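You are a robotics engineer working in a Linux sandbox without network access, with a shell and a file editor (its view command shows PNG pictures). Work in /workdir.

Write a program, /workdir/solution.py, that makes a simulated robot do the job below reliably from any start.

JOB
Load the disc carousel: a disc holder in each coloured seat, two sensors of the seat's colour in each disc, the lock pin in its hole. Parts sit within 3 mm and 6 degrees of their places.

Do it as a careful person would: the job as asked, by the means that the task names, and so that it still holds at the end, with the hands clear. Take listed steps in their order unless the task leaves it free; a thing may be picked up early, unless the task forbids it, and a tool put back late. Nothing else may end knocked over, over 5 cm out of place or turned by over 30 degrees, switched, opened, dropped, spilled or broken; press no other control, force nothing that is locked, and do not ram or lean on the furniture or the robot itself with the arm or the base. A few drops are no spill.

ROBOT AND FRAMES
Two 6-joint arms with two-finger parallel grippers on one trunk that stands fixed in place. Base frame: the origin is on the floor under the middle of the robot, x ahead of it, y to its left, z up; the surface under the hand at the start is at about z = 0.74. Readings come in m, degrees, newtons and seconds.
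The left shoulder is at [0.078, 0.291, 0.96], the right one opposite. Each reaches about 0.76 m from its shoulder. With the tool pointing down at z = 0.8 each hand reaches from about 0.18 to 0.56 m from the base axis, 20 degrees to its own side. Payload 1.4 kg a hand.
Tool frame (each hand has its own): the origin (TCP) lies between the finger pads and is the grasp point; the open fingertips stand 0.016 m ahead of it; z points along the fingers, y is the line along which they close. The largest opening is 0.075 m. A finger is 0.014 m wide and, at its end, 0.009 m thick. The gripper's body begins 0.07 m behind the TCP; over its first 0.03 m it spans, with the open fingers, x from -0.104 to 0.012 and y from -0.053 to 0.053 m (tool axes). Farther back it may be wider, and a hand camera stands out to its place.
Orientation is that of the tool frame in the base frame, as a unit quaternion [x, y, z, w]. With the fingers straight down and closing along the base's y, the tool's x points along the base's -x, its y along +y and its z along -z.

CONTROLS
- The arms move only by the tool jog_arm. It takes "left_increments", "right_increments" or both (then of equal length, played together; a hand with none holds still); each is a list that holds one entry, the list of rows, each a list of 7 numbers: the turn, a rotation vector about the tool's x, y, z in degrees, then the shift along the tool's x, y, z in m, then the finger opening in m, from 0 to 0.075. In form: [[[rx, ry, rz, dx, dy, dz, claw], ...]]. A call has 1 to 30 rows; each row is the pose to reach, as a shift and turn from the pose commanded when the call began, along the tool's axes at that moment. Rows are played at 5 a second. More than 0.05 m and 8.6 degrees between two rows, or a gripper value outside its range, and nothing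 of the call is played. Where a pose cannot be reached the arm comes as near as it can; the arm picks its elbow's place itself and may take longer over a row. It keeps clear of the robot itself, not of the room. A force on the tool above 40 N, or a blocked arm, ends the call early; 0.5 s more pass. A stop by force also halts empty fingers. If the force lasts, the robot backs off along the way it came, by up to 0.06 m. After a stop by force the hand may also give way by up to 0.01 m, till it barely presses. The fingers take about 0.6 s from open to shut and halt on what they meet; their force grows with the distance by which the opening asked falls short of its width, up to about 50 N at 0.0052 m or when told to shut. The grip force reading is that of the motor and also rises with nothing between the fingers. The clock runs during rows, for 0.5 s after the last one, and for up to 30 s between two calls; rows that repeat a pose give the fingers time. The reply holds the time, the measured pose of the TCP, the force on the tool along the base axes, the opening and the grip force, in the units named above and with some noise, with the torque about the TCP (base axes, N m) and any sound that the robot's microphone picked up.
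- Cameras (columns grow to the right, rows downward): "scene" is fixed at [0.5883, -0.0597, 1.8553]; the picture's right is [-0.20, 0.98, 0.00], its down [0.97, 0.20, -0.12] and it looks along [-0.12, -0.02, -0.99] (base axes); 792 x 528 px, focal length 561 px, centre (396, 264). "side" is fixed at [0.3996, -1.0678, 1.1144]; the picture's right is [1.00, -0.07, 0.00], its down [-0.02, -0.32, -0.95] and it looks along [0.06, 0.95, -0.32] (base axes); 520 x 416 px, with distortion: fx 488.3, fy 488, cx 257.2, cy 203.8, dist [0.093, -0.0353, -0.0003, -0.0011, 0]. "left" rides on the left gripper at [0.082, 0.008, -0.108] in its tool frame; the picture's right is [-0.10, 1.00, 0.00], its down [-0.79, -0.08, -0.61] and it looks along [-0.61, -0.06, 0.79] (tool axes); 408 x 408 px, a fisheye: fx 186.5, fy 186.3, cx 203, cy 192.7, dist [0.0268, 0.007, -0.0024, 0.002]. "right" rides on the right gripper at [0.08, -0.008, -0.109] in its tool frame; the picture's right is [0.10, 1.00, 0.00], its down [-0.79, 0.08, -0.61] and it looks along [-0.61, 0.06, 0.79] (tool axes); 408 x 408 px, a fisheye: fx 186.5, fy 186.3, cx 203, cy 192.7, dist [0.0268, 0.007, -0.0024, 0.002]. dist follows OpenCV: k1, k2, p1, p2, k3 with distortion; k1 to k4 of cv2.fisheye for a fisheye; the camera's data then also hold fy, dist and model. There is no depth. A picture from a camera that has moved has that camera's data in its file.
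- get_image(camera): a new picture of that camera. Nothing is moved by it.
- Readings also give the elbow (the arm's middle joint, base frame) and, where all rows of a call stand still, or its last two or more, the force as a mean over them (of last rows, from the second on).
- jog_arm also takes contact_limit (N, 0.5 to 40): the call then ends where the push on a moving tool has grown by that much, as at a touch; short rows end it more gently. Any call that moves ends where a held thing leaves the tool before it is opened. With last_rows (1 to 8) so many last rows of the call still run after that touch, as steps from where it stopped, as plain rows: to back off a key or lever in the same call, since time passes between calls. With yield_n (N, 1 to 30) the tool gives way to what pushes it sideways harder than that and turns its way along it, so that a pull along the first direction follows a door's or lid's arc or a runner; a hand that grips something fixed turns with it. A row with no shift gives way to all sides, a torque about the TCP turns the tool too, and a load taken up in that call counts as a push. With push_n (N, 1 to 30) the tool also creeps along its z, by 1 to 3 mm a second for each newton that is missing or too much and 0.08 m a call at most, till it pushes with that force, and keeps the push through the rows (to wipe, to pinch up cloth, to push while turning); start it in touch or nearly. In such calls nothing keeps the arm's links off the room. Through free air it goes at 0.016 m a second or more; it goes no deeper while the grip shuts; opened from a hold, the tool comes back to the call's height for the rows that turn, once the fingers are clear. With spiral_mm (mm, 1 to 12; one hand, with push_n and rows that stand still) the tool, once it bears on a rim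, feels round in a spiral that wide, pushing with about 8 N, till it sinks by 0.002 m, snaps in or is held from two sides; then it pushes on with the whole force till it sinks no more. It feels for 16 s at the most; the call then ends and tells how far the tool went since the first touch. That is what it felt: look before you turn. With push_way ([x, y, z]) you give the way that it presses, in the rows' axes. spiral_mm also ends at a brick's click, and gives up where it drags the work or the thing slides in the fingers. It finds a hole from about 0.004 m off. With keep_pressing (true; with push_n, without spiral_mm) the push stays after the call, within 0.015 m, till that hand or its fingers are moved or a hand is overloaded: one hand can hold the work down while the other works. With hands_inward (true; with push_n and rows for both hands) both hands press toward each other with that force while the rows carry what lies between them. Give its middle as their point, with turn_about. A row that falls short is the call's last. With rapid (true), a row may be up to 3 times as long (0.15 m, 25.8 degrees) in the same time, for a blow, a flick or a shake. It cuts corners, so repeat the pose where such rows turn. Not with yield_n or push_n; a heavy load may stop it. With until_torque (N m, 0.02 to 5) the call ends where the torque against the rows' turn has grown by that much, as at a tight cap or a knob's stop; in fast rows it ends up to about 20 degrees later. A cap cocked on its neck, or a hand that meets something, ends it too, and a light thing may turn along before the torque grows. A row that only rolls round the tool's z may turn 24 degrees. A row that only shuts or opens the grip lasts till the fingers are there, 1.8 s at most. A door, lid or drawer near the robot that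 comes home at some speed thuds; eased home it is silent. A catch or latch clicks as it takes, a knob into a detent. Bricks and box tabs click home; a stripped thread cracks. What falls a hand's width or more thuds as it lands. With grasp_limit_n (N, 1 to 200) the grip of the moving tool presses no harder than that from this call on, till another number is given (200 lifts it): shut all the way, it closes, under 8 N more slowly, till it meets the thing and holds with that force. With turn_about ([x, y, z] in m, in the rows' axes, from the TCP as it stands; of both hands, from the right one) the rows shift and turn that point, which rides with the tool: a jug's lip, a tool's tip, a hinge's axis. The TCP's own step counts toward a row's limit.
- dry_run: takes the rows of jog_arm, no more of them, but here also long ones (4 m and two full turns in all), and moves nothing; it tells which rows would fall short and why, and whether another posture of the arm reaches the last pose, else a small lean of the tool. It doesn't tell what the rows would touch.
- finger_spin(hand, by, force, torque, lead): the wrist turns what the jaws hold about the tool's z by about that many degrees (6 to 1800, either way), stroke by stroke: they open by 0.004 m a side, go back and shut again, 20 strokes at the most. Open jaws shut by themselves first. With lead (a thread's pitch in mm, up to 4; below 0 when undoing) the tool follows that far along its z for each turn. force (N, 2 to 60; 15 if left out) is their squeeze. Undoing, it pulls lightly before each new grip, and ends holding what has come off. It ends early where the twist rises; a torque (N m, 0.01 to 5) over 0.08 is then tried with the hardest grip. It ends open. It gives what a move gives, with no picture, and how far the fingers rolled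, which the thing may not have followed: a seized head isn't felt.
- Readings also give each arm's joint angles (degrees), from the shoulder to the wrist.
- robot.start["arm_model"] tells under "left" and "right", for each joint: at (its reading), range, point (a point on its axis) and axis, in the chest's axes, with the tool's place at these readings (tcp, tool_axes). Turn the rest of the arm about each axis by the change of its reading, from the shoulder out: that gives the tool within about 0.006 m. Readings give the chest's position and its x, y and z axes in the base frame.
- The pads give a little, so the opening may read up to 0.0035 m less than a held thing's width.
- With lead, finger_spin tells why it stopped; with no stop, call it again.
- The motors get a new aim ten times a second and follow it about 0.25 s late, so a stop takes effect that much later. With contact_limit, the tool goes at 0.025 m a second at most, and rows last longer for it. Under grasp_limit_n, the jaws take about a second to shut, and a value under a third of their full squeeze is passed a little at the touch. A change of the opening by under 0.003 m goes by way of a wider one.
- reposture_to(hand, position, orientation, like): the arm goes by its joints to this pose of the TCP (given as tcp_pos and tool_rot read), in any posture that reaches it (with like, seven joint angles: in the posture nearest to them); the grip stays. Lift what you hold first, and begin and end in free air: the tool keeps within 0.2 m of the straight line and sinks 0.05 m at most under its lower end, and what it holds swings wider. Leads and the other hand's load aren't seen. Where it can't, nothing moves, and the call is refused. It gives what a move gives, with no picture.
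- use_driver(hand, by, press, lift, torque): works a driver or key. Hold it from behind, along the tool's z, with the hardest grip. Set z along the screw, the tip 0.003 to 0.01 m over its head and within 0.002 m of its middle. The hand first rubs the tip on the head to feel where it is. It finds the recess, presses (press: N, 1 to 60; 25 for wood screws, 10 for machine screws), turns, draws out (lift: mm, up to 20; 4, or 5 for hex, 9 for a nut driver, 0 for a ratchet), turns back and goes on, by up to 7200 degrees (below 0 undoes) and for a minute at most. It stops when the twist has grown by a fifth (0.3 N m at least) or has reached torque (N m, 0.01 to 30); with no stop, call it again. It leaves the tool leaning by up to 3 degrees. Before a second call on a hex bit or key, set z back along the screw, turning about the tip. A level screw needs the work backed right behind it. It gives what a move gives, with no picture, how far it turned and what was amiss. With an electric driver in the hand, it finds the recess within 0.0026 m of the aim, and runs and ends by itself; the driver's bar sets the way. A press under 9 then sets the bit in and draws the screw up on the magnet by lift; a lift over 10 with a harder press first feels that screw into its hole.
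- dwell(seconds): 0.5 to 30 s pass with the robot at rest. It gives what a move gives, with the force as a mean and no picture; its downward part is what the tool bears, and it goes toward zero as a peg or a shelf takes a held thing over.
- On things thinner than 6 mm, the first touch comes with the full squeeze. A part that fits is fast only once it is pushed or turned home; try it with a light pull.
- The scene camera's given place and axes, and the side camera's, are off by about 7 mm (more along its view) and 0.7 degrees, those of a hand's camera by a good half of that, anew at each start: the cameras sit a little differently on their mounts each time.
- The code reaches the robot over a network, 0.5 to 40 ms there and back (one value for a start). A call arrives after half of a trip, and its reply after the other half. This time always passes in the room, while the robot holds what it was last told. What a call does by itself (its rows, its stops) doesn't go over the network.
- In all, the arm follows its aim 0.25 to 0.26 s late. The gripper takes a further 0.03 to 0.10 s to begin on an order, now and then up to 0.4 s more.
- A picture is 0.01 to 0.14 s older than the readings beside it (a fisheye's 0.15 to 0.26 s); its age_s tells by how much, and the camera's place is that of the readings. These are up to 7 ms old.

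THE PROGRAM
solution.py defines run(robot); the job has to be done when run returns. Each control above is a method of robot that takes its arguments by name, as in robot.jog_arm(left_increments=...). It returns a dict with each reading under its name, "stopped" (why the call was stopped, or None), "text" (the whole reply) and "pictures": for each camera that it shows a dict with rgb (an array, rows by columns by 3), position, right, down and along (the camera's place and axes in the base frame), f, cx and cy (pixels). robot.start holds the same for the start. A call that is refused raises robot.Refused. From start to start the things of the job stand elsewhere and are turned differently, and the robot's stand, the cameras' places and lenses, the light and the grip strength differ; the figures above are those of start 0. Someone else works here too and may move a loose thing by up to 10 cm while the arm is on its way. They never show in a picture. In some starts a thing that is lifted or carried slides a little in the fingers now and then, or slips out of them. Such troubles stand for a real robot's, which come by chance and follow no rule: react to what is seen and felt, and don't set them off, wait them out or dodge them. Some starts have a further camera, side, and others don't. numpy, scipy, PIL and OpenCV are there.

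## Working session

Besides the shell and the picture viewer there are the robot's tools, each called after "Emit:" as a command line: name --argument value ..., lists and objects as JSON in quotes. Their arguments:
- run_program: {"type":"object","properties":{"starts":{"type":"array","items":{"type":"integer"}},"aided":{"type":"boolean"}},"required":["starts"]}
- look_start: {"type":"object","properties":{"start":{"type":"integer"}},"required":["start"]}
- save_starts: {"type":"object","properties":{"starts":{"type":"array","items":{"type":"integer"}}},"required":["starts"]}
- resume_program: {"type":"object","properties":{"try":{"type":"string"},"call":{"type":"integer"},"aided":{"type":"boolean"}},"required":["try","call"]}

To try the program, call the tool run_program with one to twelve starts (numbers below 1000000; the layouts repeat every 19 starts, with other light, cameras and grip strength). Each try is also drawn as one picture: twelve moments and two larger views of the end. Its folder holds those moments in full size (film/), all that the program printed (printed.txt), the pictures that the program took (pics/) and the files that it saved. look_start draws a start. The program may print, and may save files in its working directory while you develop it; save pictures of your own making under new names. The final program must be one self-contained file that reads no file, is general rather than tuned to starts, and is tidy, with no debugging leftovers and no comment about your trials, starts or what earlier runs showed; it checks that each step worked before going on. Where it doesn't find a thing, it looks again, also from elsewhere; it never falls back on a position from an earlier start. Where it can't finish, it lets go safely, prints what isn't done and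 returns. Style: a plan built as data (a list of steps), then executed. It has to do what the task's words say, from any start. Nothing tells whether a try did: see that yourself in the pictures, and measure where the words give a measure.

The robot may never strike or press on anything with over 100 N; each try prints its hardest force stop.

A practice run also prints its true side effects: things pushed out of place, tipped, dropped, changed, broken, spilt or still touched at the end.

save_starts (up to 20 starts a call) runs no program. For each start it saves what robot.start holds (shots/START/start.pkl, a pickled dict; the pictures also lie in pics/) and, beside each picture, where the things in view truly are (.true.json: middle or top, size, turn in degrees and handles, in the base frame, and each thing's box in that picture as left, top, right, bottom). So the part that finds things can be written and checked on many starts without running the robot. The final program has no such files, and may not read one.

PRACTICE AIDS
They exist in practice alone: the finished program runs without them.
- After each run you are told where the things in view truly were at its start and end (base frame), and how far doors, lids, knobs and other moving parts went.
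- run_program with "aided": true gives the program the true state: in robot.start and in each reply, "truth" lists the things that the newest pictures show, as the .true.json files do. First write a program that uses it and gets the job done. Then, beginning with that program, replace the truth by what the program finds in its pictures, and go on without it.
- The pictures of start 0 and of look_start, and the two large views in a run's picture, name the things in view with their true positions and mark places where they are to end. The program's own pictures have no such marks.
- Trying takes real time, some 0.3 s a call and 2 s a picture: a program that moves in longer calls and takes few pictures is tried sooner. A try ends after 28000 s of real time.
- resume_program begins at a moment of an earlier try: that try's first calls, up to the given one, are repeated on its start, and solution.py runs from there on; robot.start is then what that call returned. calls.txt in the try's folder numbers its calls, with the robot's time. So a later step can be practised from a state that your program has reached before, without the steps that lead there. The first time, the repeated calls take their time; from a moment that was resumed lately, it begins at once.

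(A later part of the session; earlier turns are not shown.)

View /workdir/tmp/a.png

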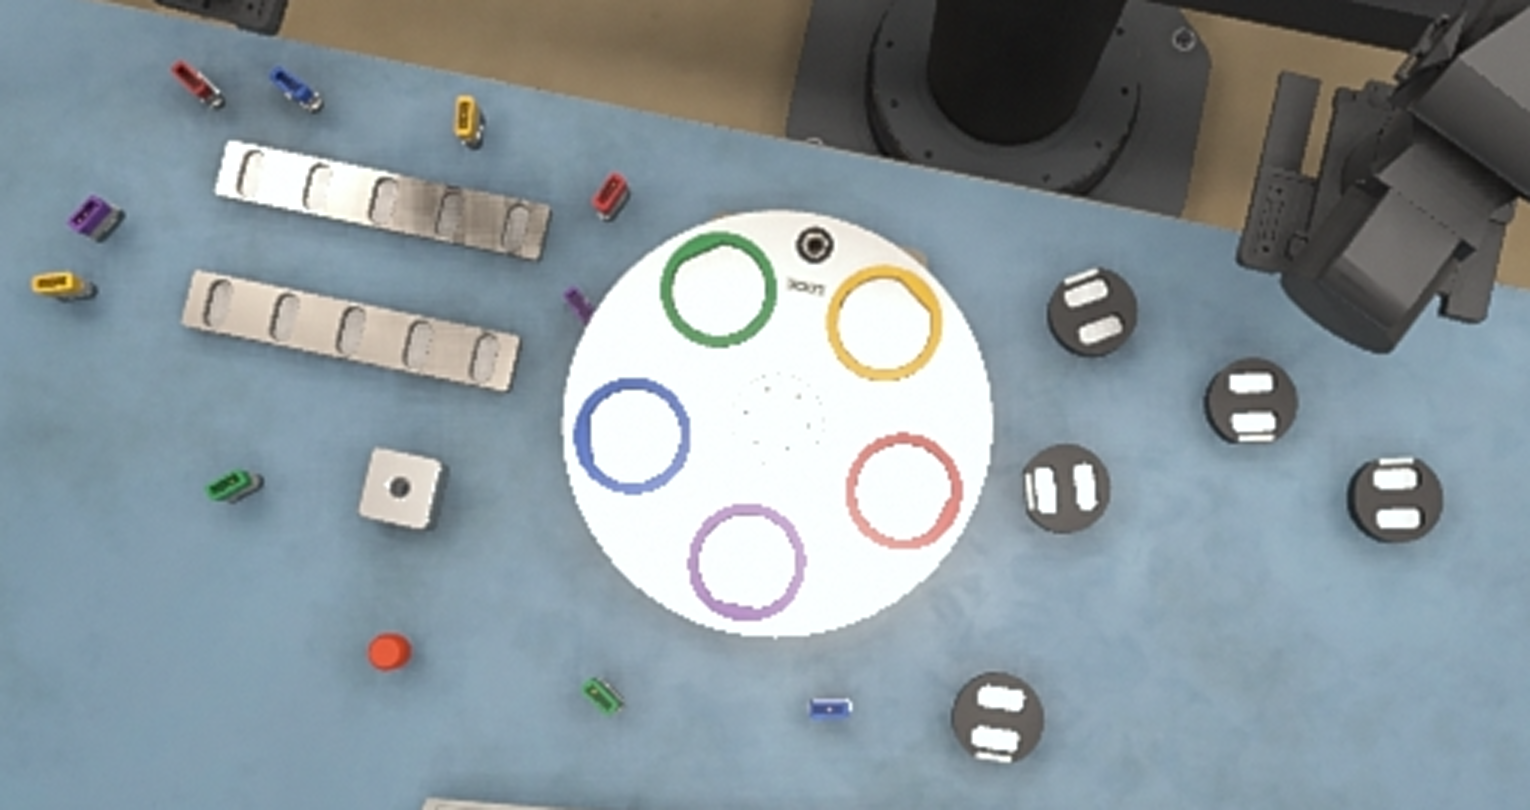

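View /workdir/tmp/b.png

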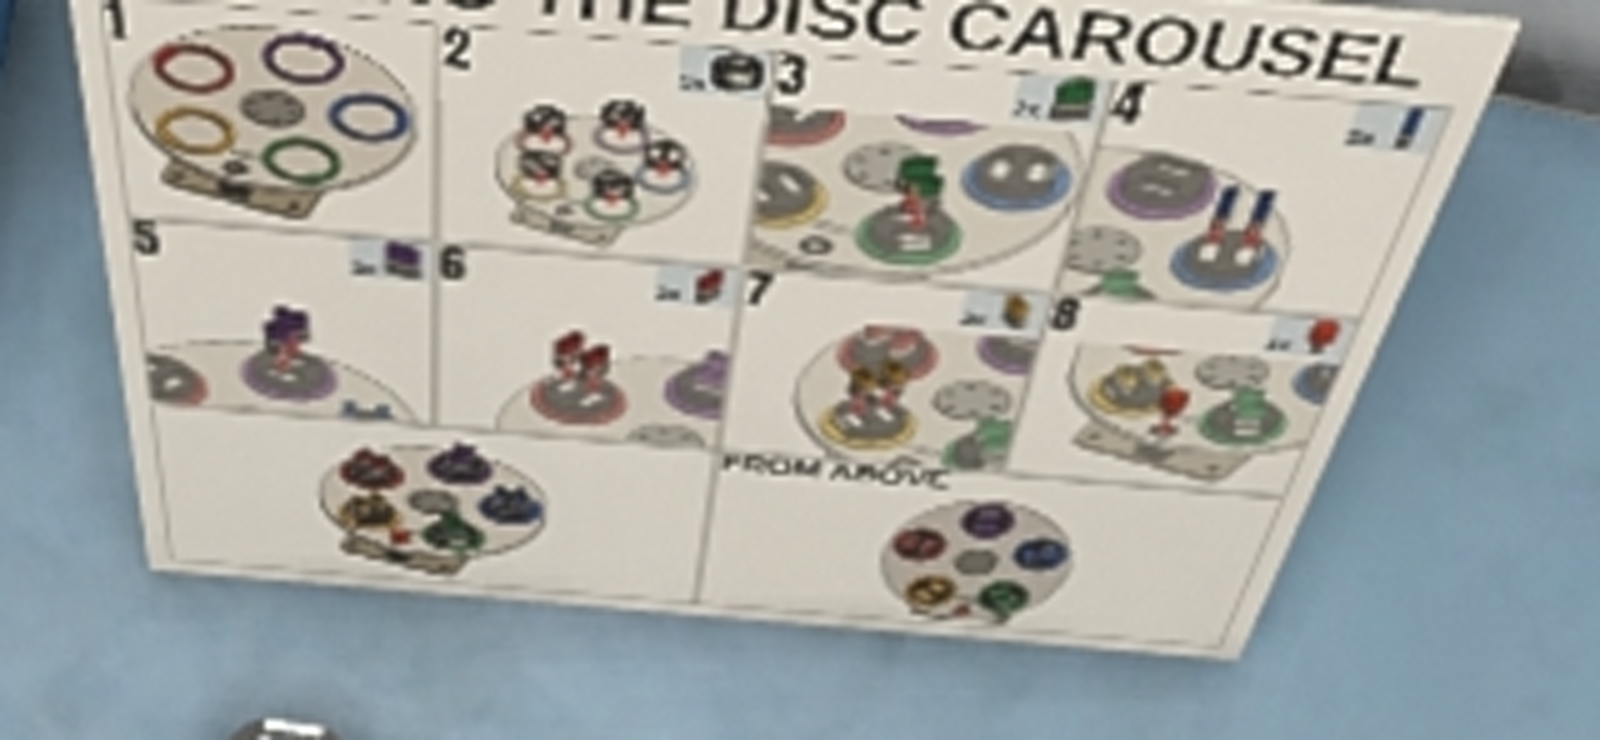

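View /workdir/tmp/c.png

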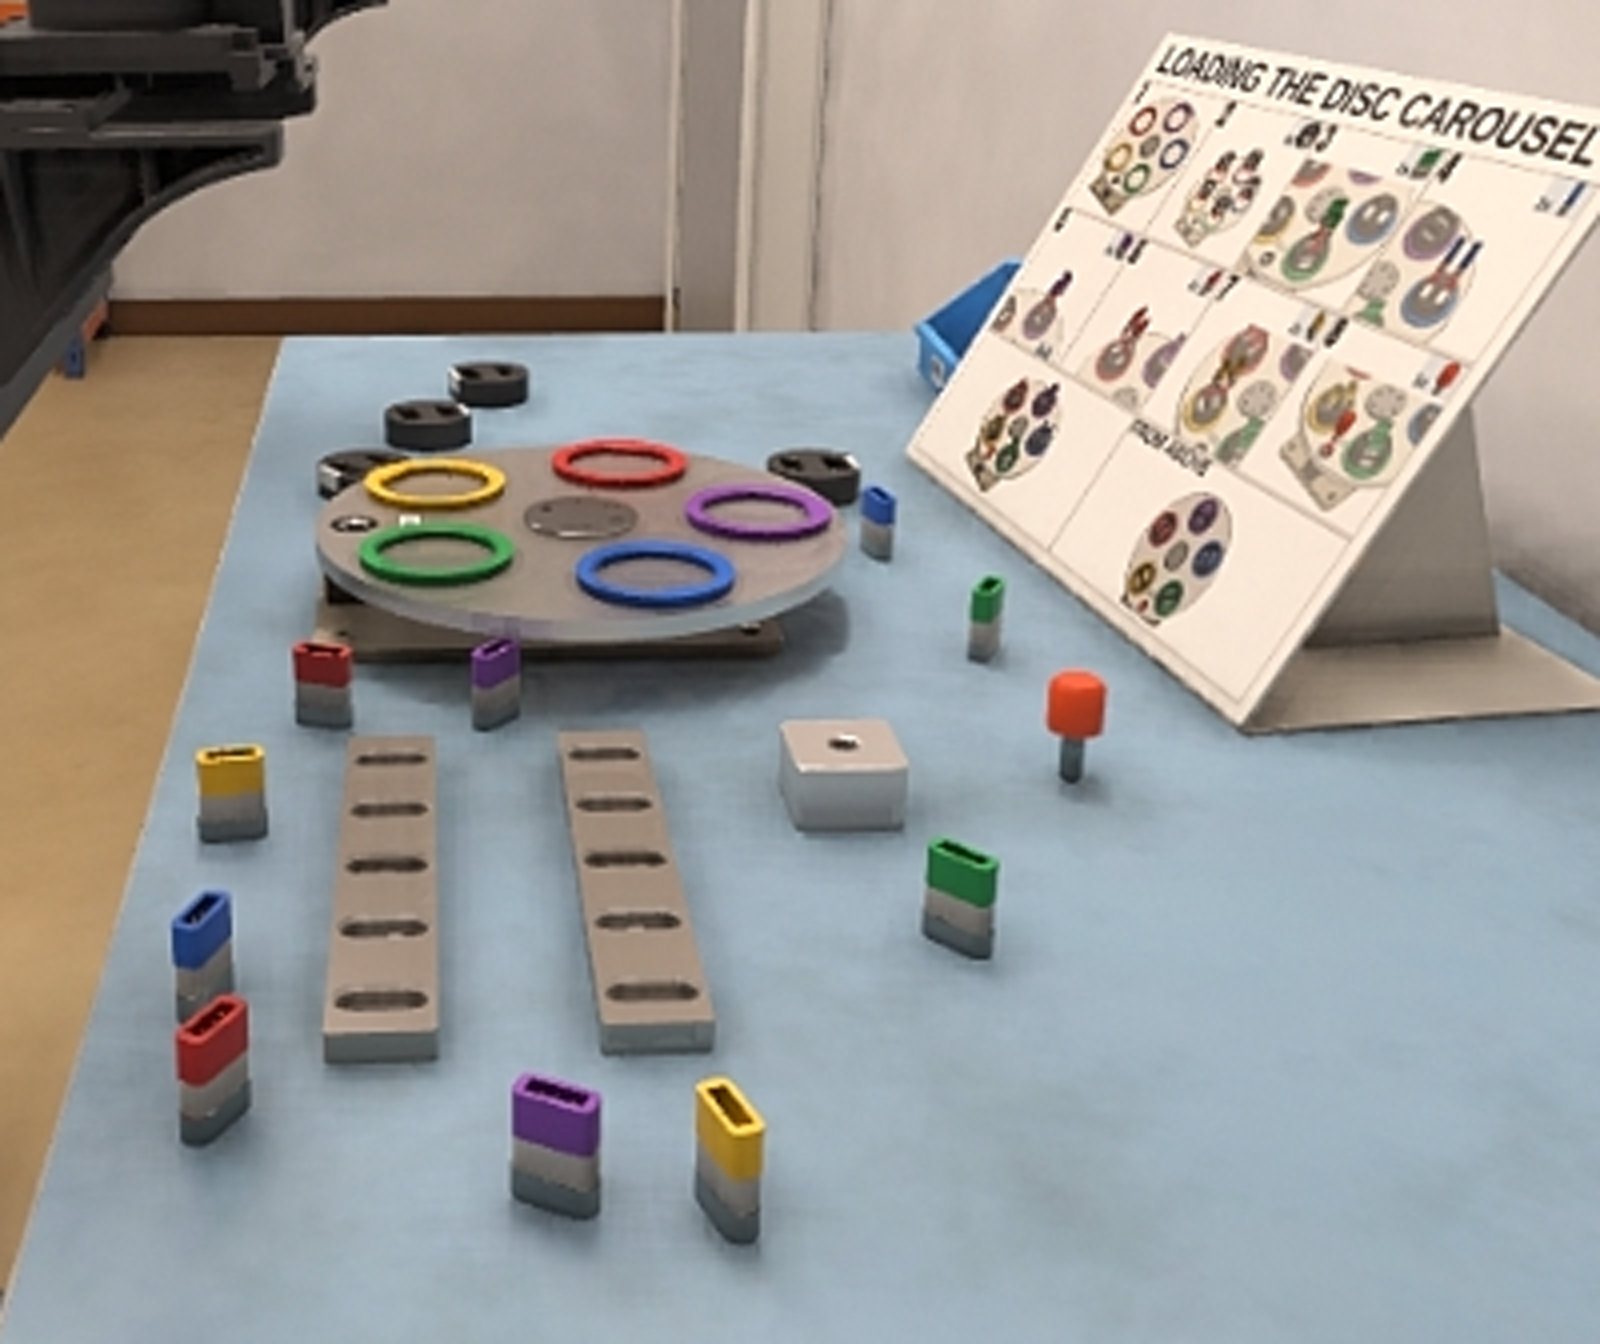

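View /workdir/tmp/m0.png

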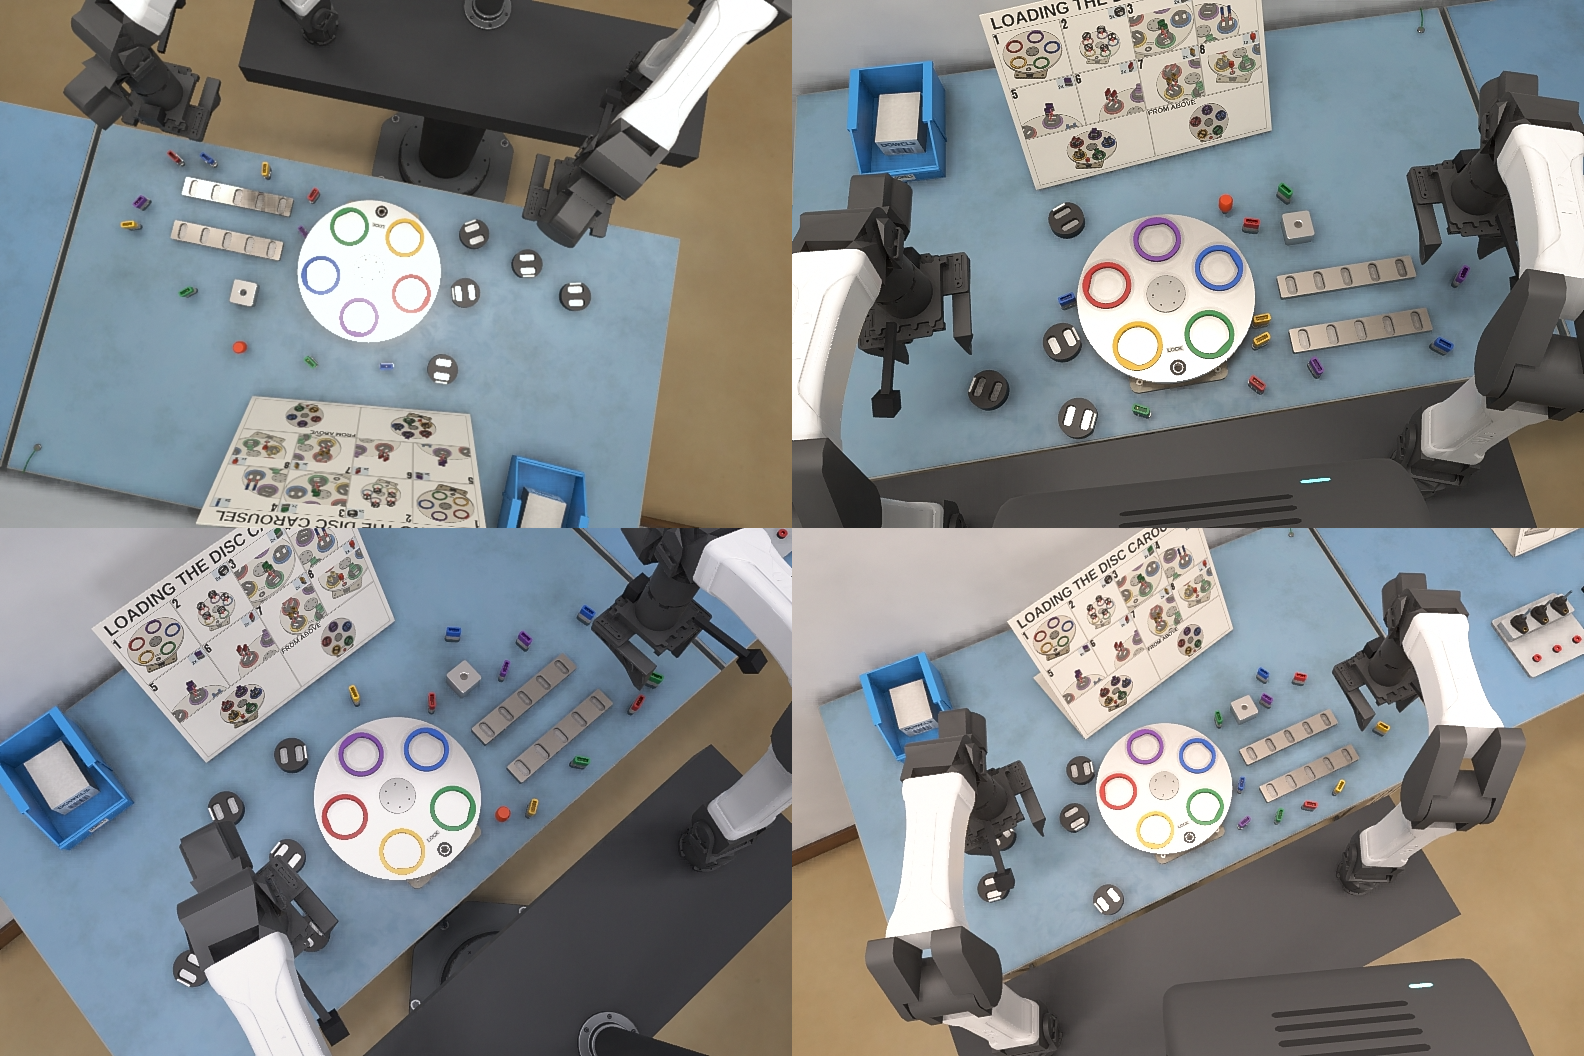

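View /workdir/tmp/m1.png

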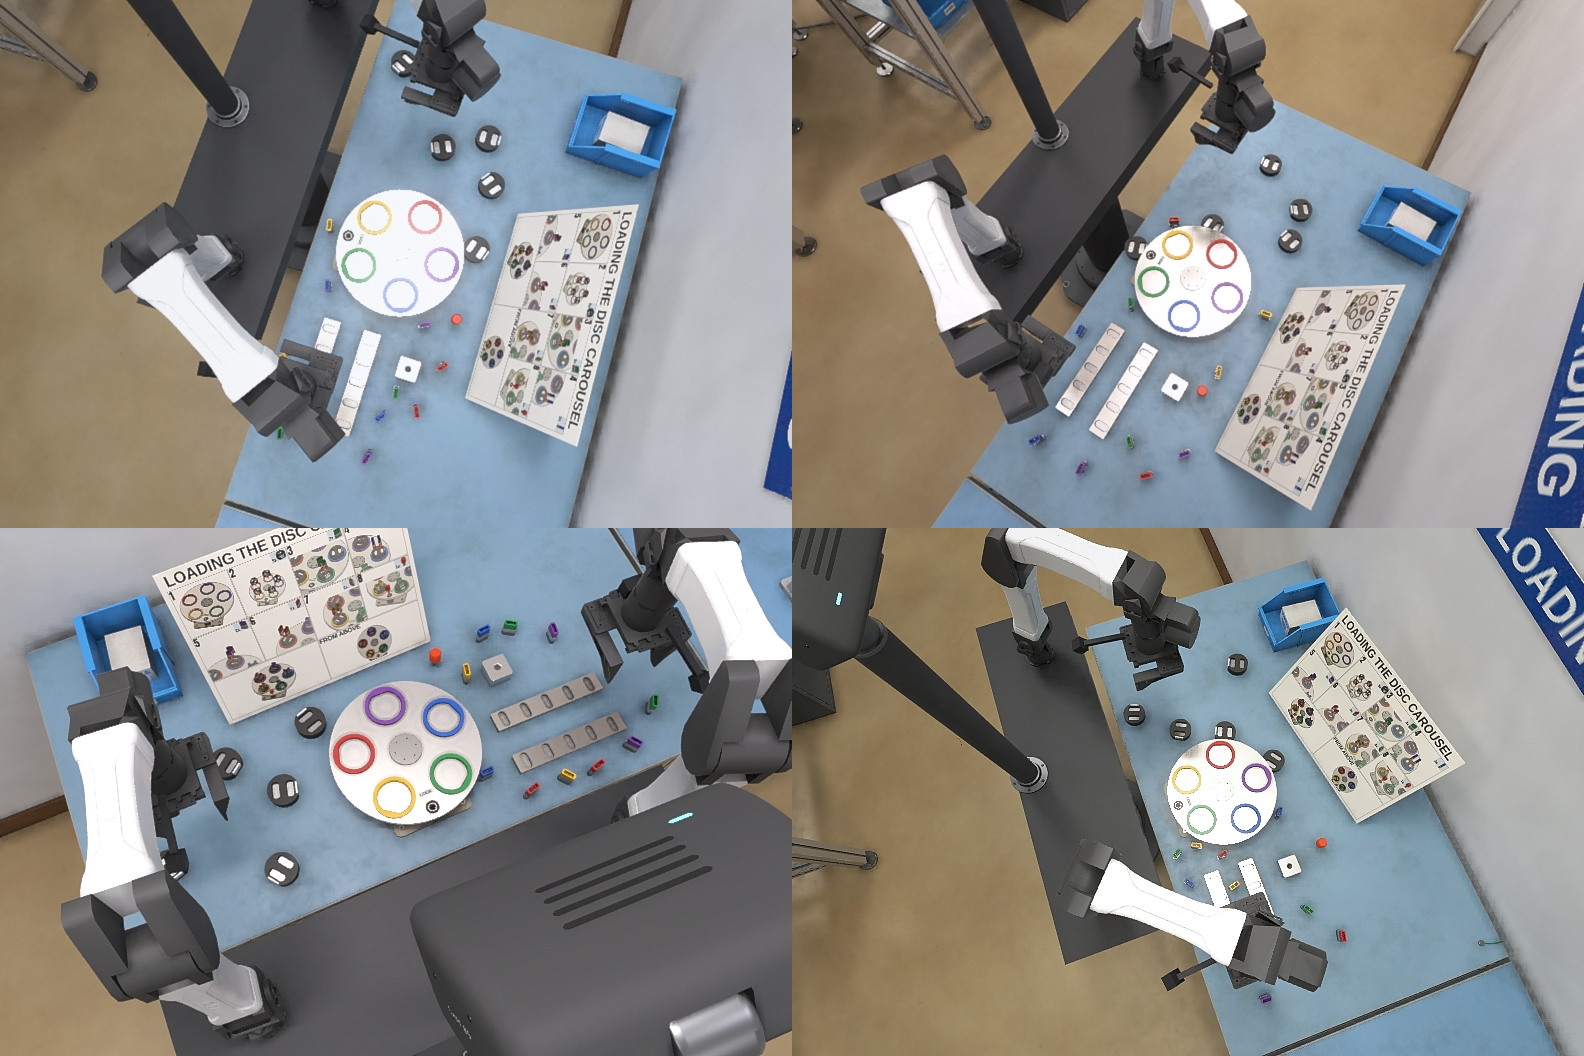

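View /workdir/tmp/m2.png

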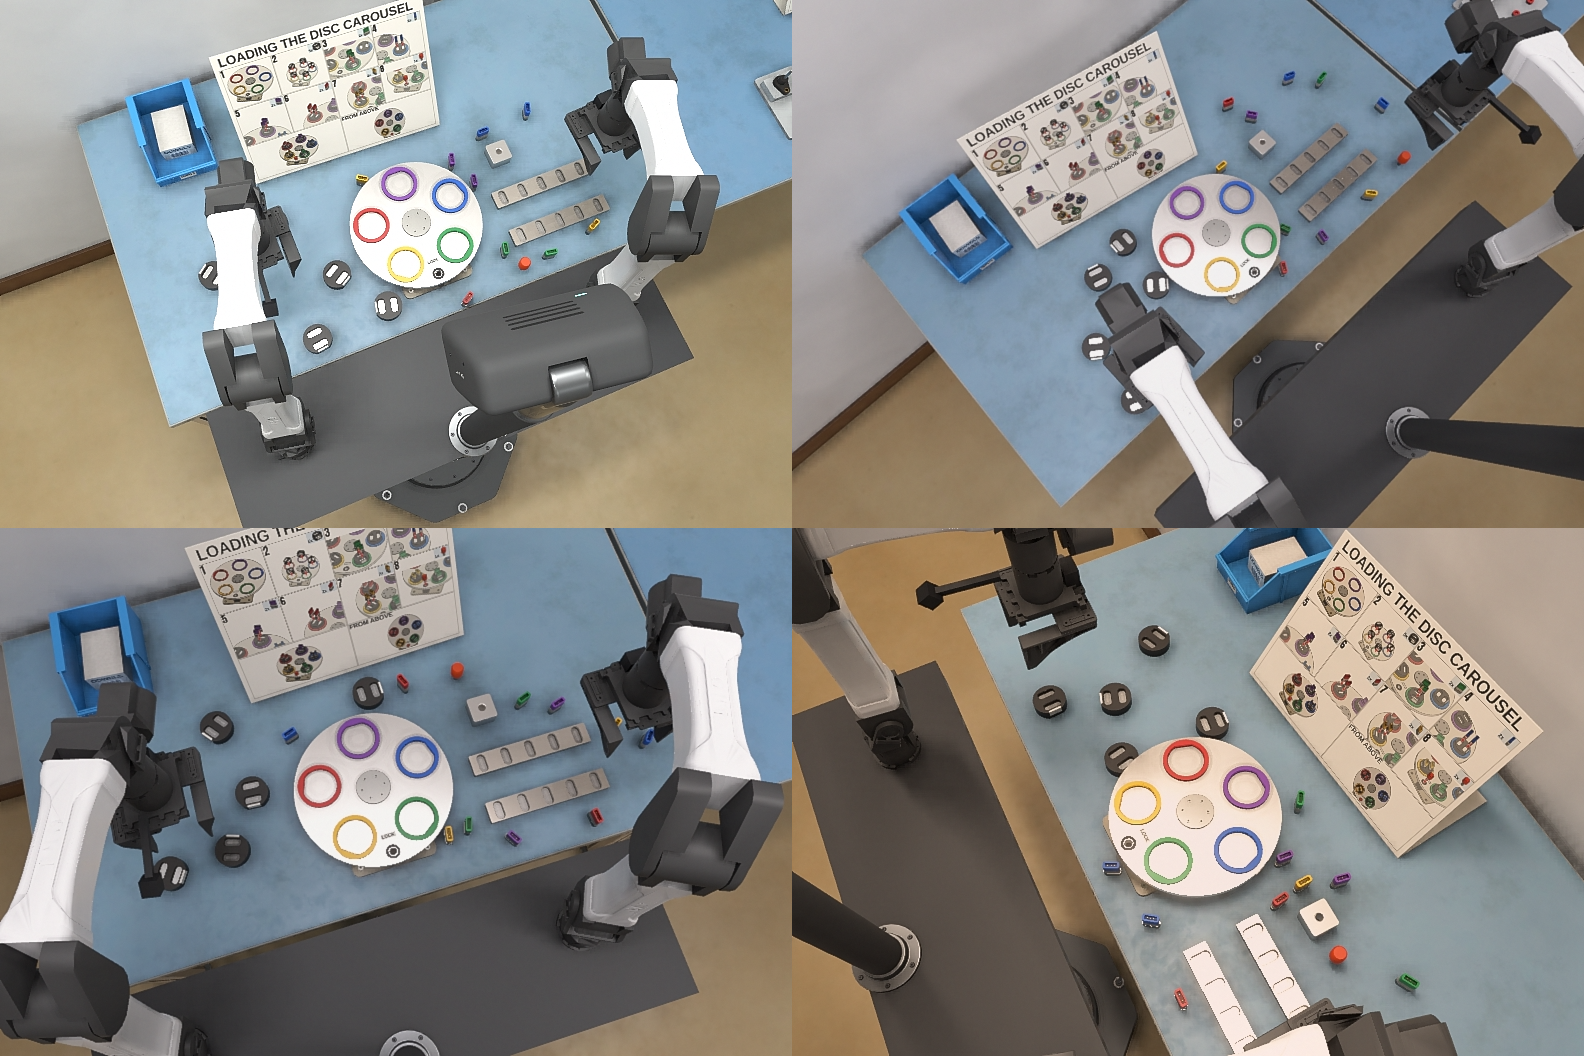

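View /workdir/tmp/m3.png

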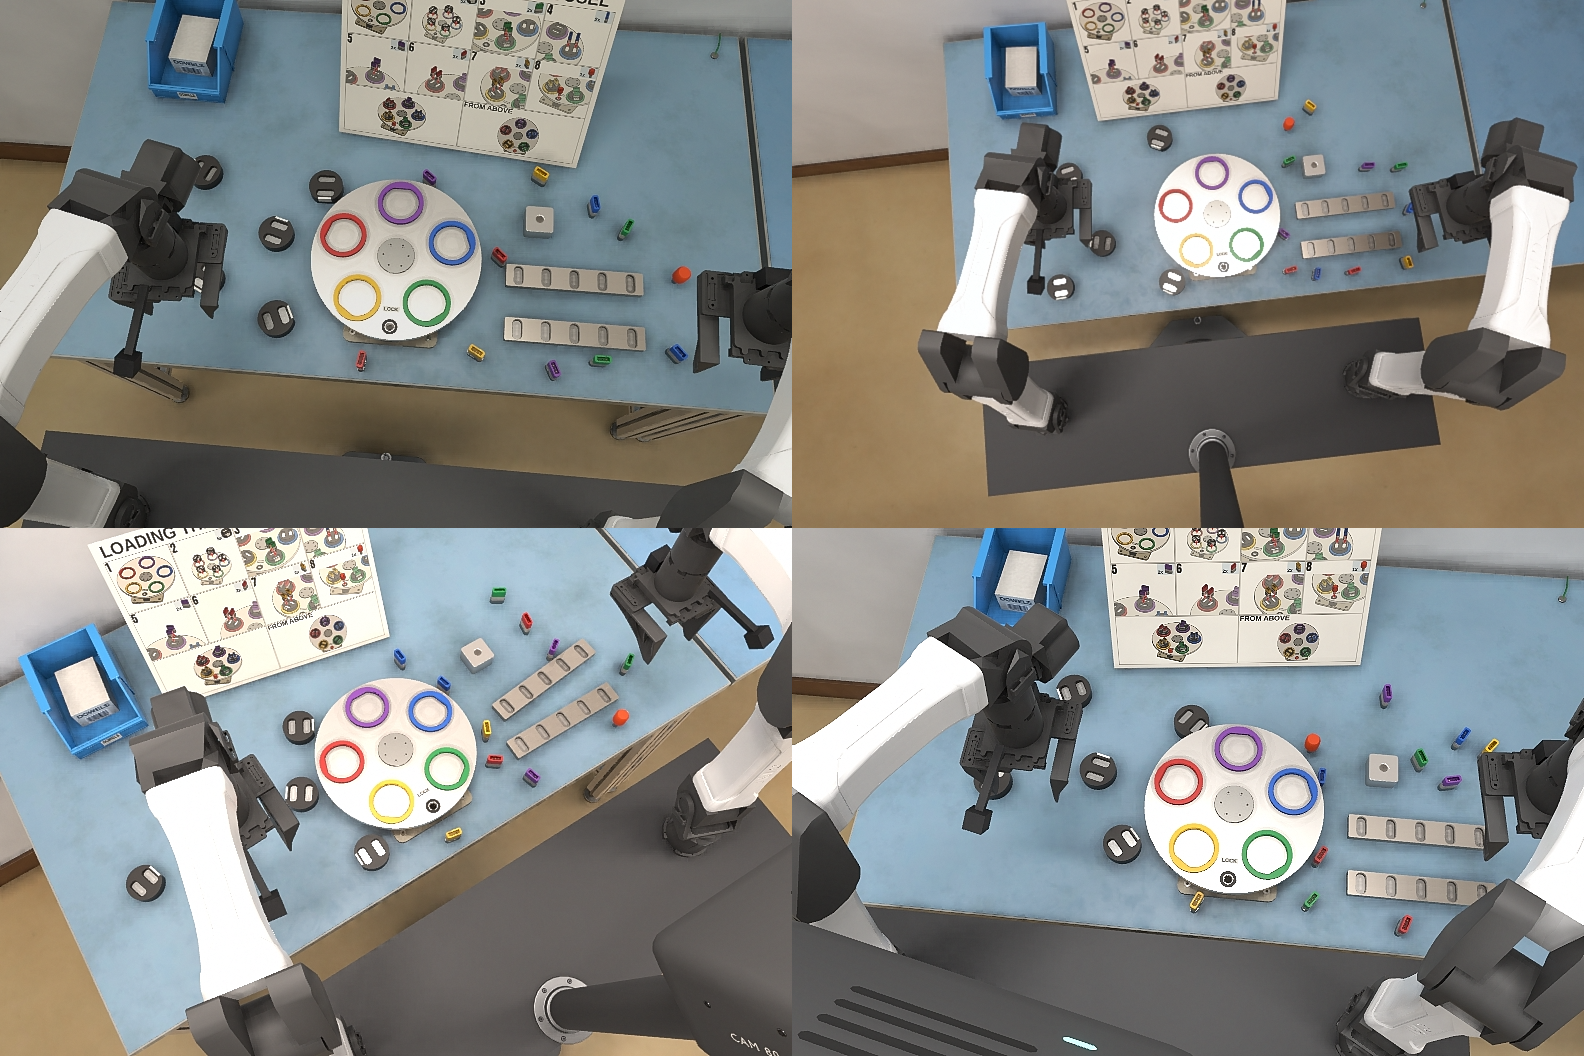

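View /workdir/tmp/m4.png

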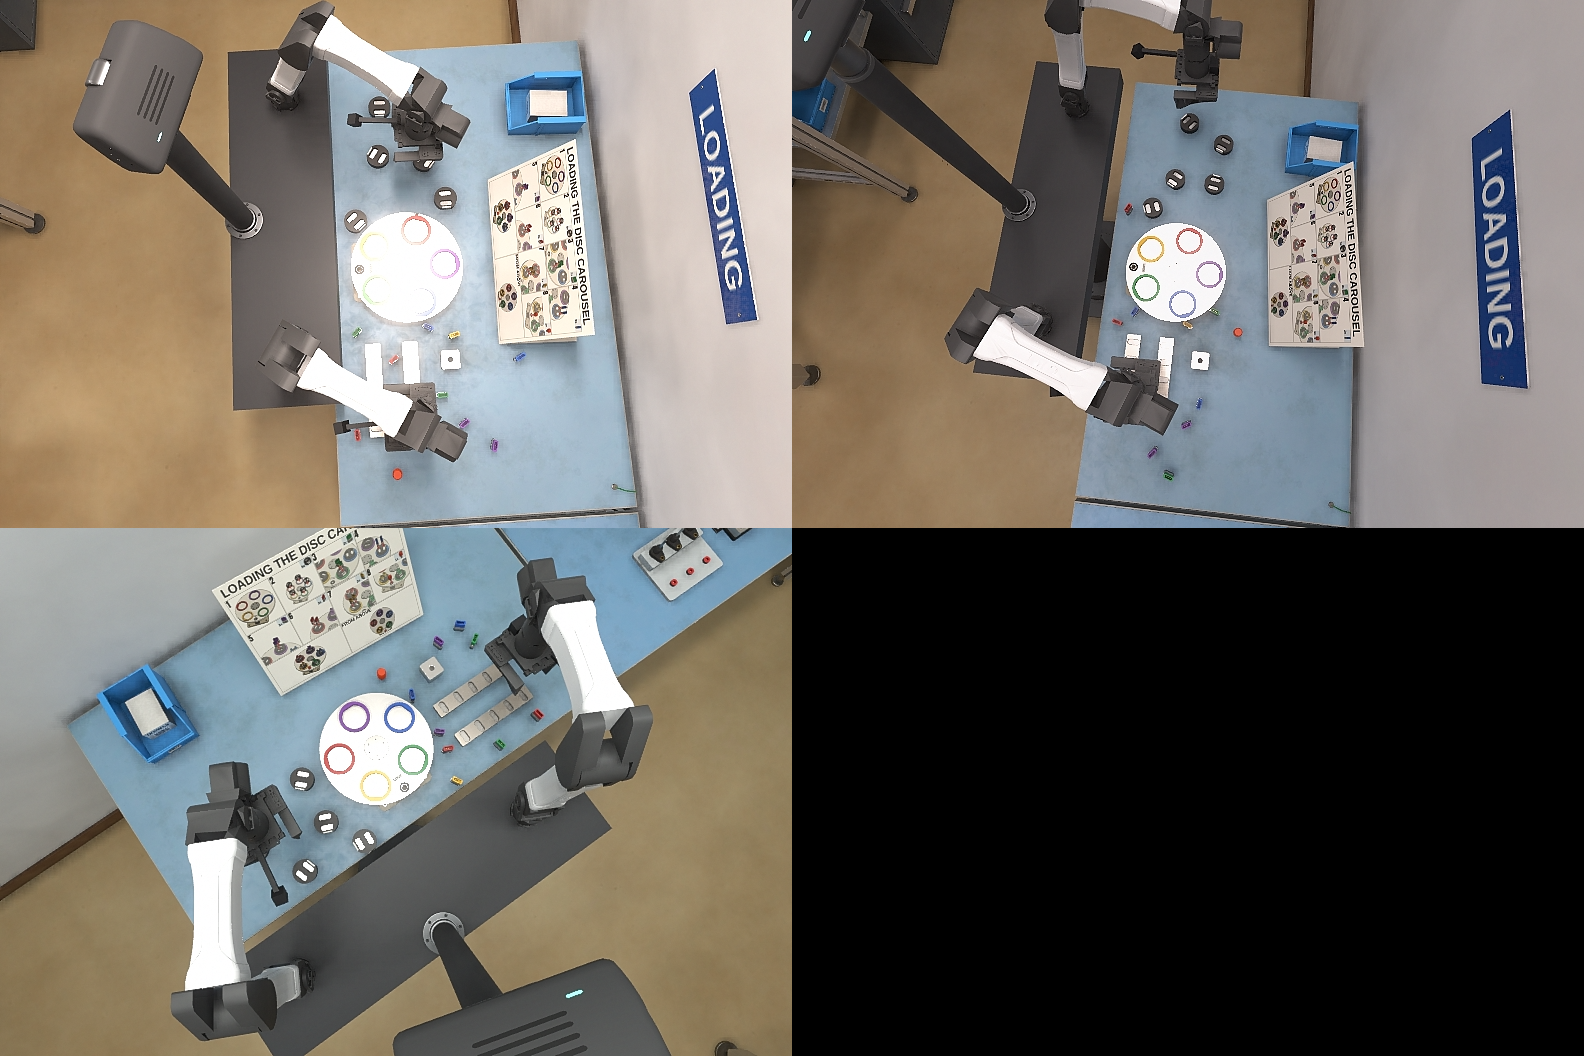

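```bash
cd /workdir; python3 -c "
import pickle,numpy as np,cv2,json,glob
def sv(n,im): cv2.imwrite('tmp/'+n,im[...,::-1])
for i in range(19):
    T={}
    for f in glob.glob(f'shots/{i}/pics/*.true.json'):
        for t in json.load(open(f))['things']:
            T[(t['name'],tuple(t['centre']))]=t
    print(i,len(T),' '.join(f'{k[0][:3]}({k[1][0]:.2f},{k[1][1]:.2f})' for k in sorted(T)), set(t['tilt'] for t in T.values()), set(tuple(t['foot_top_z']) for t in T.values()), set(tuple(t['size']) for t in T.values()))
ims=[]
for i in range(6):
    d=pickle.load(open(f'shots/{i}/start.pkl','rb'))
    ims+= [d['pictures']['left']['rgb'],d['pictures']['right']['rgb']]
    print({k:v for k,v in d['pictures']['left'].items() if k!='rgb'})
sv('a.png',np.vstack([np.hstack(ims[4*k:4*k+4]) for k in range(3)]))
"
```

```text
0 16 blu(0.33,-0.48) blu(0.65,-0.05) dis(0.36,0.07) dis(0.40,0.18) dis(0.45,0.28) dis(0.48,0.07) dis(0.64,0.06) gre(0.59,-0.46) gre(0.67,-0.19) loc(0.67,-0.33) pur(0.43,-0.26) pur(0.44,-0.59) red(0.34,-0.55) red(0.35,-0.26) yel(0.32,-0.36) yel(0.49,-0.60) {0} {(0.74, 0.76), (0.74, 0.776), (0.74, 0.786)} {(0.023, 0.023, 0.046), (0.058, 0.054, 0.02), (0.028, 0.011, 0.036)}
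1 16 blu(0.24,-0.42) blu(0.40,0.13) dis(0.22,0.14) dis(0.28,0.26) dis(0.34,0.15) dis(0.42,0.39) dis(0.55,0.12) gre(0.21,0.04) gre(0.53,-0.24) loc(0.53,-0.14) pur(0.24,-0.23) pur(0.34,-0.49) red(0.23,-0.13) red(0.48,-0.17) yel(0.29,-0.15) yel(0.32,-0.16) {0} {(0.74, 0.76), (0.74, 0.776), (0.74, 0.786)} {(0.023, 0.023, 0.046), (0.058, 0.054, 0.02), (0.028, 0.011, 0.036)}
2 16 blu(0.47,-0.50) blu(0.59,-0.29) dis(0.35,0.23) dis(0.43,0.40) dis(0.47,0.18) dis(0.60,0.20) dis(0.61,0.07) gre(0.28,-0.30) gre(0.30,-0.50) loc(0.30,-0.13) pur(0.48,-0.31) pur(0.50,-0.38) red(0.29,-0.44) red(0.52,-0.18) yel(0.27,-0.18) yel(0.62,-0.08) {0} {(0.74, 0.76), (0.74, 0.776), (0.74, 0.786)} {(0.023, 0.023, 0.046), (0.058, 0.054, 0.02), (0.028, 0.011, 0.036)}
3 16 blu(0.32,-0.22) blu(0.52,-0.37) dis(0.23,0.12) dis(0.35,0.32) dis(0.41,0.12) dis(0.44,0.27) dis(0.50,0.07) gre(0.23,-0.26) gre(0.47,-0.24) loc(0.42,-0.54) pur(0.25,-0.18) pur(0.47,-0.35) red(0.22,-0.32) red(0.48,-0.44) yel(0.23,-0.39) yel(0.30,-0.54) {0} {(0.74, 0.76), (0.74, 0.776), (0.74, 0.786)} {(0.023, 0.023, 0.046), (0.058, 0.054, 0.02), (0.028, 0.011, 0.036)}
4 16 blu(0.25,-0.28) blu(0.44,-0.51) dis(0.26,0.26) dis(0.40,0.09) dis(0.49,0.14) dis(0.53,0.04) dis(0.54,-0.11) gre(0.26,-0.60) gre(0.46,-0.45) loc(0.54,-0.27) pur(0.44,-0.60) pur(0.48,-0.30) red(0.51,-0.48) red(0.54,-0.37) yel(0.21,-0.46) yel(0.22,-0.16) {0} {(0.74, 0.76), (0.74, 0.776), (0.74, 0.786)} {(0.023, 0.023, 0.046), (0.058, 0.054, 0.02), (0.028, 0.011, 0.036)}
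5 16 blu(0.27,-0.35) blu(0.32,-0.59) dis(0.26,-0.11) dis(0.39,0.04) dis(0.44,0.27) dis(0.57,0.19) dis(0.58,0.10) gre(0.33,-0.24) gre(0.50,-0.49) loc(0.58,-0.33) pur(0.44,-0.59) pur(0.61,-0.46) red(0.31,-0.01) red(0.56,-0.53) yel(0.59,-0.27) yel(0.62,-0.10) {0} {(0.74, 0.76), (0.74, 0.776), (0.74, 0.786)} {(0.023, 0.023, 0.046), (0.058, 0.054, 0.02), (0.028, 0.011, 0.036)}
6 16 blu(0.29,-0.19) blu(0.55,-0.31) dis(0.28,0.21) dis(0.36,0.39) dis(0.41,0.16) dis(0.50,0.24) dis(0.51,0.07) gre(0.29,-0.53) gre(0.54,-0.36) loc(0.54,-0.20) pur(0.23,-0.46) pur(0.50,-0.43) red(0.22,-0.38) red(0.23,-0.25) yel(0.23,-0.32) yel(0.48,-0.24) {0} {(0.74, 0.76), (0.74, 0.776), (0.74, 0.786)} {(0.023, 0.023, 0.046), (0.058, 0.054, 0.02), (0.028, 0.011, 0.036)}
7 16 blu(0.23,-0.35) blu(0.50,-0.27) dis(0.24,0.11) dis(0.34,0.03) dis(0.45,-0.02) dis(0.54,-0.13) dis(0.56,0.16) gre(0.22,-0.28) gre(0.47,-0.51) loc(0.56,-0.38) pur(0.23,-0.52) pur(0.30,-0.66) red(0.33,-0.32) red(0.52,-0.59) yel(0.27,-0.28) yel(0.33,-0.40) {0} {(0.74, 0.76), (0.74, 0.776), (0.74, 0.786)} {(0.023, 0.023, 0.046), (0.058, 0.054, 0.02), (0.028, 0.011, 0.036)}
8 16 blu(0.53,-0.29) blu(0.54,-0.40) dis(0.24,0.20) dis(0.25,0.04) dis(0.35,0.12) dis(0.44,0.35) dis(0.50,0.20) gre(0.22,-0.30) gre(0.27,-0.22) loc(0.22,-0.24) pur(0.43,-0.22) pur(0.49,-0.20) red(0.20,-0.11) red(0.43,-0.58) yel(0.24,-0.41) yel(0.52,-0.01) {0} {(0.74, 0.76), (0.74, 0.776), (0.74, 0.786)} {(0.023, 0.023, 0.046), (0.058, 0.054, 0.02), (0.028, 0.011, 0.036)}
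9 16 blu(0.45,-0.52) blu(0.65,-0.41) dis(0.34,0.34) dis(0.48,0.32) dis(0.49,0.15) dis(0.58,0.23) dis(0.61,0.13) gre(0.39,-0.14) gre(0.59,-0.47) loc(0.33,-0.45) pur(0.32,-0.19) pur(0.64,-0.28) red(0.33,-0.08) red(0.69,-0.26) yel(0.32,-0.34) yel(0.59,-0.14) {0} {(0.74, 0.76), (0.74, 0.776), (0.74, 0.786)} {(0.023, 0.023, 0.046), (0.058, 0.054, 0.02), (0.028, 0.011, 0.036)}
10 16 blu(0.33,-0.56) blu(0.52,0.04) dis(0.35,0.30) dis(0.35,0.19) dis(0.44,0.14) dis(0.56,-0.11) dis(0.58,0.17) gre(0.27,-0.21) gre(0.46,-0.38) loc(0.55,-0.28) pur(0.23,-0.27) pur(0.44,-0.43) red(0.22,-0.42) red(0.56,-0.18) yel(0.27,-0.17) yel(0.37,-0.52) {0} {(0.74, 0.76), (0.74, 0.776), (0.74, 0.786)} {(0.023, 0.023, 0.046), (0.058, 0.054, 0.02), (0.028, 0.011, 0.036)}
11 16 blu(0.28,0.01) blu(0.29,-0.09) dis(0.31,0.35) dis(0.37,0.19) dis(0.41,0.30) dis(0.53,0.38) dis(0.54,0.18) gre(0.58,-0.34) gre(0.59,-0.02) loc(0.51,-0.26) pur(0.52,-0.09) pur(0.58,-0.17) red(0.28,-0.21) red(0.48,-0.15) yel(0.38,-0.44) yel(0.53,-0.14) {0} {(0.74, 0.76), (0.74, 0.776), (0.74, 0.786)} {(0.023, 0.023, 0.046), (0.058, 0.054, 0.02), (0.028, 0.011, 0.036)}
12 16 blu(0.36,-0.46) blu(0.60,-0.34) dis(0.37,0.17) dis(0.43,0.29) dis(0.52,0.18) dis(0.61,0.11) dis(0.62,0.32) gre(0.34,-0.35) gre(0.57,-0.39) loc(0.49,-0.47) pur(0.32,-0.28) pur(0.63,-0.06) red(0.31,0.02) red(0.50,-0.19) yel(0.34,-0.16) yel(0.65,-0.25) {0} {(0.74, 0.76), (0.74, 0.776), (0.74, 0.786)} {(0.023, 0.023, 0.046), (0.058, 0.054, 0.02), (0.028, 0.011, 0.036)}
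13 16 blu(0.28,-0.27) blu(0.40,-0.50) dis(0.30,0.04) dis(0.32,0.29) dis(0.40,0.19) dis(0.57,0.25) dis(0.63,0.04) gre(0.49,-0.49) gre(0.54,-0.25) loc(0.62,-0.26) pur(0.37,-0.21) pur(0.51,-0.42) red(0.28,-0.35) red(0.29,-0.21) yel(0.28,-0.47) yel(0.66,-0.31) {0} {(0.74, 0.76), (0.74, 0.776), (0.74, 0.786)} {(0.023, 0.023, 0.046), (0.058, 0.054, 0.02), (0.028, 0.011, 0.036)}
14 16 blu(0.50,-0.16) blu(0.59,-0.13) dis(0.31,0.10) dis(0.40,0.31) dis(0.46,0.15) dis(0.46,0.44) dis(0.57,0.10) gre(0.36,-0.47) gre(0.60,-0.35) loc(0.28,-0.39) pur(0.27,-0.20) pur(0.46,-0.37) red(0.33,-0.16) red(0.53,-0.36) yel(0.26,-0.03) yel(0.39,-0.18) {0} {(0.74, 0.76), (0.74, 0.776), (0.74, 0.786)} {(0.023, 0.023, 0.046), (0.058, 0.054, 0.02), (0.028, 0.011, 0.036)}
15 16 blu(0.45,-0.25) blu(0.54,-0.47) dis(0.31,0.05) dis(0.40,0.27) dis(0.43,0.10) dis(0.53,-0.04) dis(0.57,0.16) gre(0.25,-0.24) gre(0.49,-0.41) loc(0.50,-0.24) pur(0.46,-0.46) pur(0.60,-0.36) red(0.23,-0.38) red(0.32,-0.26) yel(0.23,-0.08) yel(0.52,-0.52) {0} {(0.74, 0.76), (0.74, 0.776), (0.74, 0.786)} {(0.023, 0.023, 0.046), (0.058, 0.054, 0.02), (0.028, 0.011, 0.036)}
16 16 blu(0.37,-0.27) blu(0.59,-0.35) dis(0.21,0.01) dis(0.28,0.18) dis(0.29,0.31) dis(0.39,0.16) dis(0.44,0.06) gre(0.20,-0.27) gre(0.40,-0.43) loc(0.28,-0.60) pur(0.44,-0.50) pur(0.51,-0.56) red(0.19,-0.51) red(0.28,-0.34) yel(0.17,-0.38) yel(0.43,-0.29) {0} {(0.74, 0.76), (0.74, 0.776), (0.74, 0.786)} {(0.023, 0.023, 0.046), (0.058, 0.054, 0.02), (0.028, 0.011, 0.036)}
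17 16 blu(0.28,-0.24) blu(0.48,-0.46) dis(0.29,0.07) dis(0.35,0.16) dis(0.37,0.34) dis(0.46,0.15) dis(0.48,0.29) gre(0.42,-0.64) gre(0.50,-0.22) loc(0.56,-0.27) pur(0.37,-0.59) pur(0.45,-0.51) red(0.22,0.05) red(0.24,-0.27) yel(0.23,-0.44) yel(0.43,-0.26) {0} {(0.74, 0.76), (0.74, 0.776), (0.74, 0.786)} {(0.023, 0.023, 0.046), (0.058, 0.054, 0.02), (0.028, 0.011, 0.036)}
18 16 blu(0.44,-0.27) blu(0.52,-0.47) dis(0.22,0.03) dis(0.24,0.19) dis(0.31,0.08) dis(0.35,0.26) dis(0.43,0.07) gre(0.22,-0.38) gre(0.47,-0.48) loc(0.53,-0.24) pur(0.33,-0.27) pur(0.52,-0.40) red(0.22,-0.49) red(0.28,-0.26) yel(0.21,-0.23) yel(0.39,-0.65) {0} {(0.74, 0.76), (0.74, 0.776), (0.74, 0.786)} {(0.023, 0.023, 0.046), (0.058, 0.054, 0.02), (0.028, 0.011, 0.036)}
{'position': array([0.208 , 0.1717, 1.0832]), 'right': array([ 0.0995,  0.995 , -0.0039]), 'down': array([ 0.7835, -0.0759,  0.6167]), 'along': array([ 0.6133, -0.0644, -0.7872]), 'f': 186.5, 'cx': 203.0, 'cy': 192.7, 'fy': 186.3, 'dist': array([ 0.0268,  0.007 , -0.0024,  0.002 ]), 'model': 'fisheye', 'age_s': 0.192}
{'position': array([0.205 , 0.281 , 1.0839]), 'right': array([0.0981, 0.9952, 0.0057]), 'down': array([ 0.7844, -0.0809,  0.6151]), 'along': array([ 0.6125, -0.0559, -0.7885]), 'f': 186.5, 'cx': 203.0, 'cy': 192.7, 'fy': 186.3, 'dist': array([ 0.0268,  0.007 , -0.0024,  0.002 ]), 'model': 'fisheye', 'age_s': 0.18}
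{'position': array([0.2353, 0.2447, 1.1399]), 'right': array([ 0.0975,  0.9952, -0.0101]), 'down': array([ 0.7847, -0.0707,  0.6159]), 'along': array([ 0.6122, -0.068 , -0.7877]), 'f': 186.5, 'cx': 203.0, 'cy': 192.7, 'fy': 186.3, 'dist': array([ 0.0268,  0.007 , -0.0024,  0.002 ]), 'model': 'fisheye', 'age_s': 0.236}
{'position': array([0.2624, 0.2037, 1.0853]), 'right': array([ 0.1018,  0.9948, -0.0117]), 'down': array([ 0.7827, -0.0728,  0.6181]), 'along': array([ 0.6141, -0.0721, -0.786 ]), 'f': 186.5, 'cx': 203.0, 'cy': 192.7, 'fy': 186.3, 'dist': array([ 0.0268,  0.007 , -0.0024,  0.002 ]), 'model': 'fisheye', 'age_s': 0.222}
{'position': array([0.2352, 0.1157, 1.0864]), 'right': array([ 0.102 ,  0.9948, -0.0108]), 'down': array([ 0.7867, -0.074 ,  0.6129]), 'along': array([ 0.6089, -0.0709, -0.7901]), 'f': 186.5, 'cx': 203.0, 'cy': 192.7, 'fy': 186.3, 'dist': array([ 0.0268,  0.007 , -0.0024,  0.002 ]), 'model': 'fisheye', 'age_s': 0.222}
{'position': array([0.2266, 0.1413, 1.0847]), 'right': array([1.033e-01, 9.947e-01, 3.000e-04]), 'down': array([ 0.7784, -0.081 ,  0.6225]), 'along': array([ 0.6193, -0.064 , -0.7826]), 'f': 186.5, 'cx': 203.0, 'cy': 192.7, 'fy': 186.3, 'dist': array([ 0.0268,  0.007 , -0.0024,  0.002 ]), 'model': 'fisheye', 'age_s': 0.197}
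```

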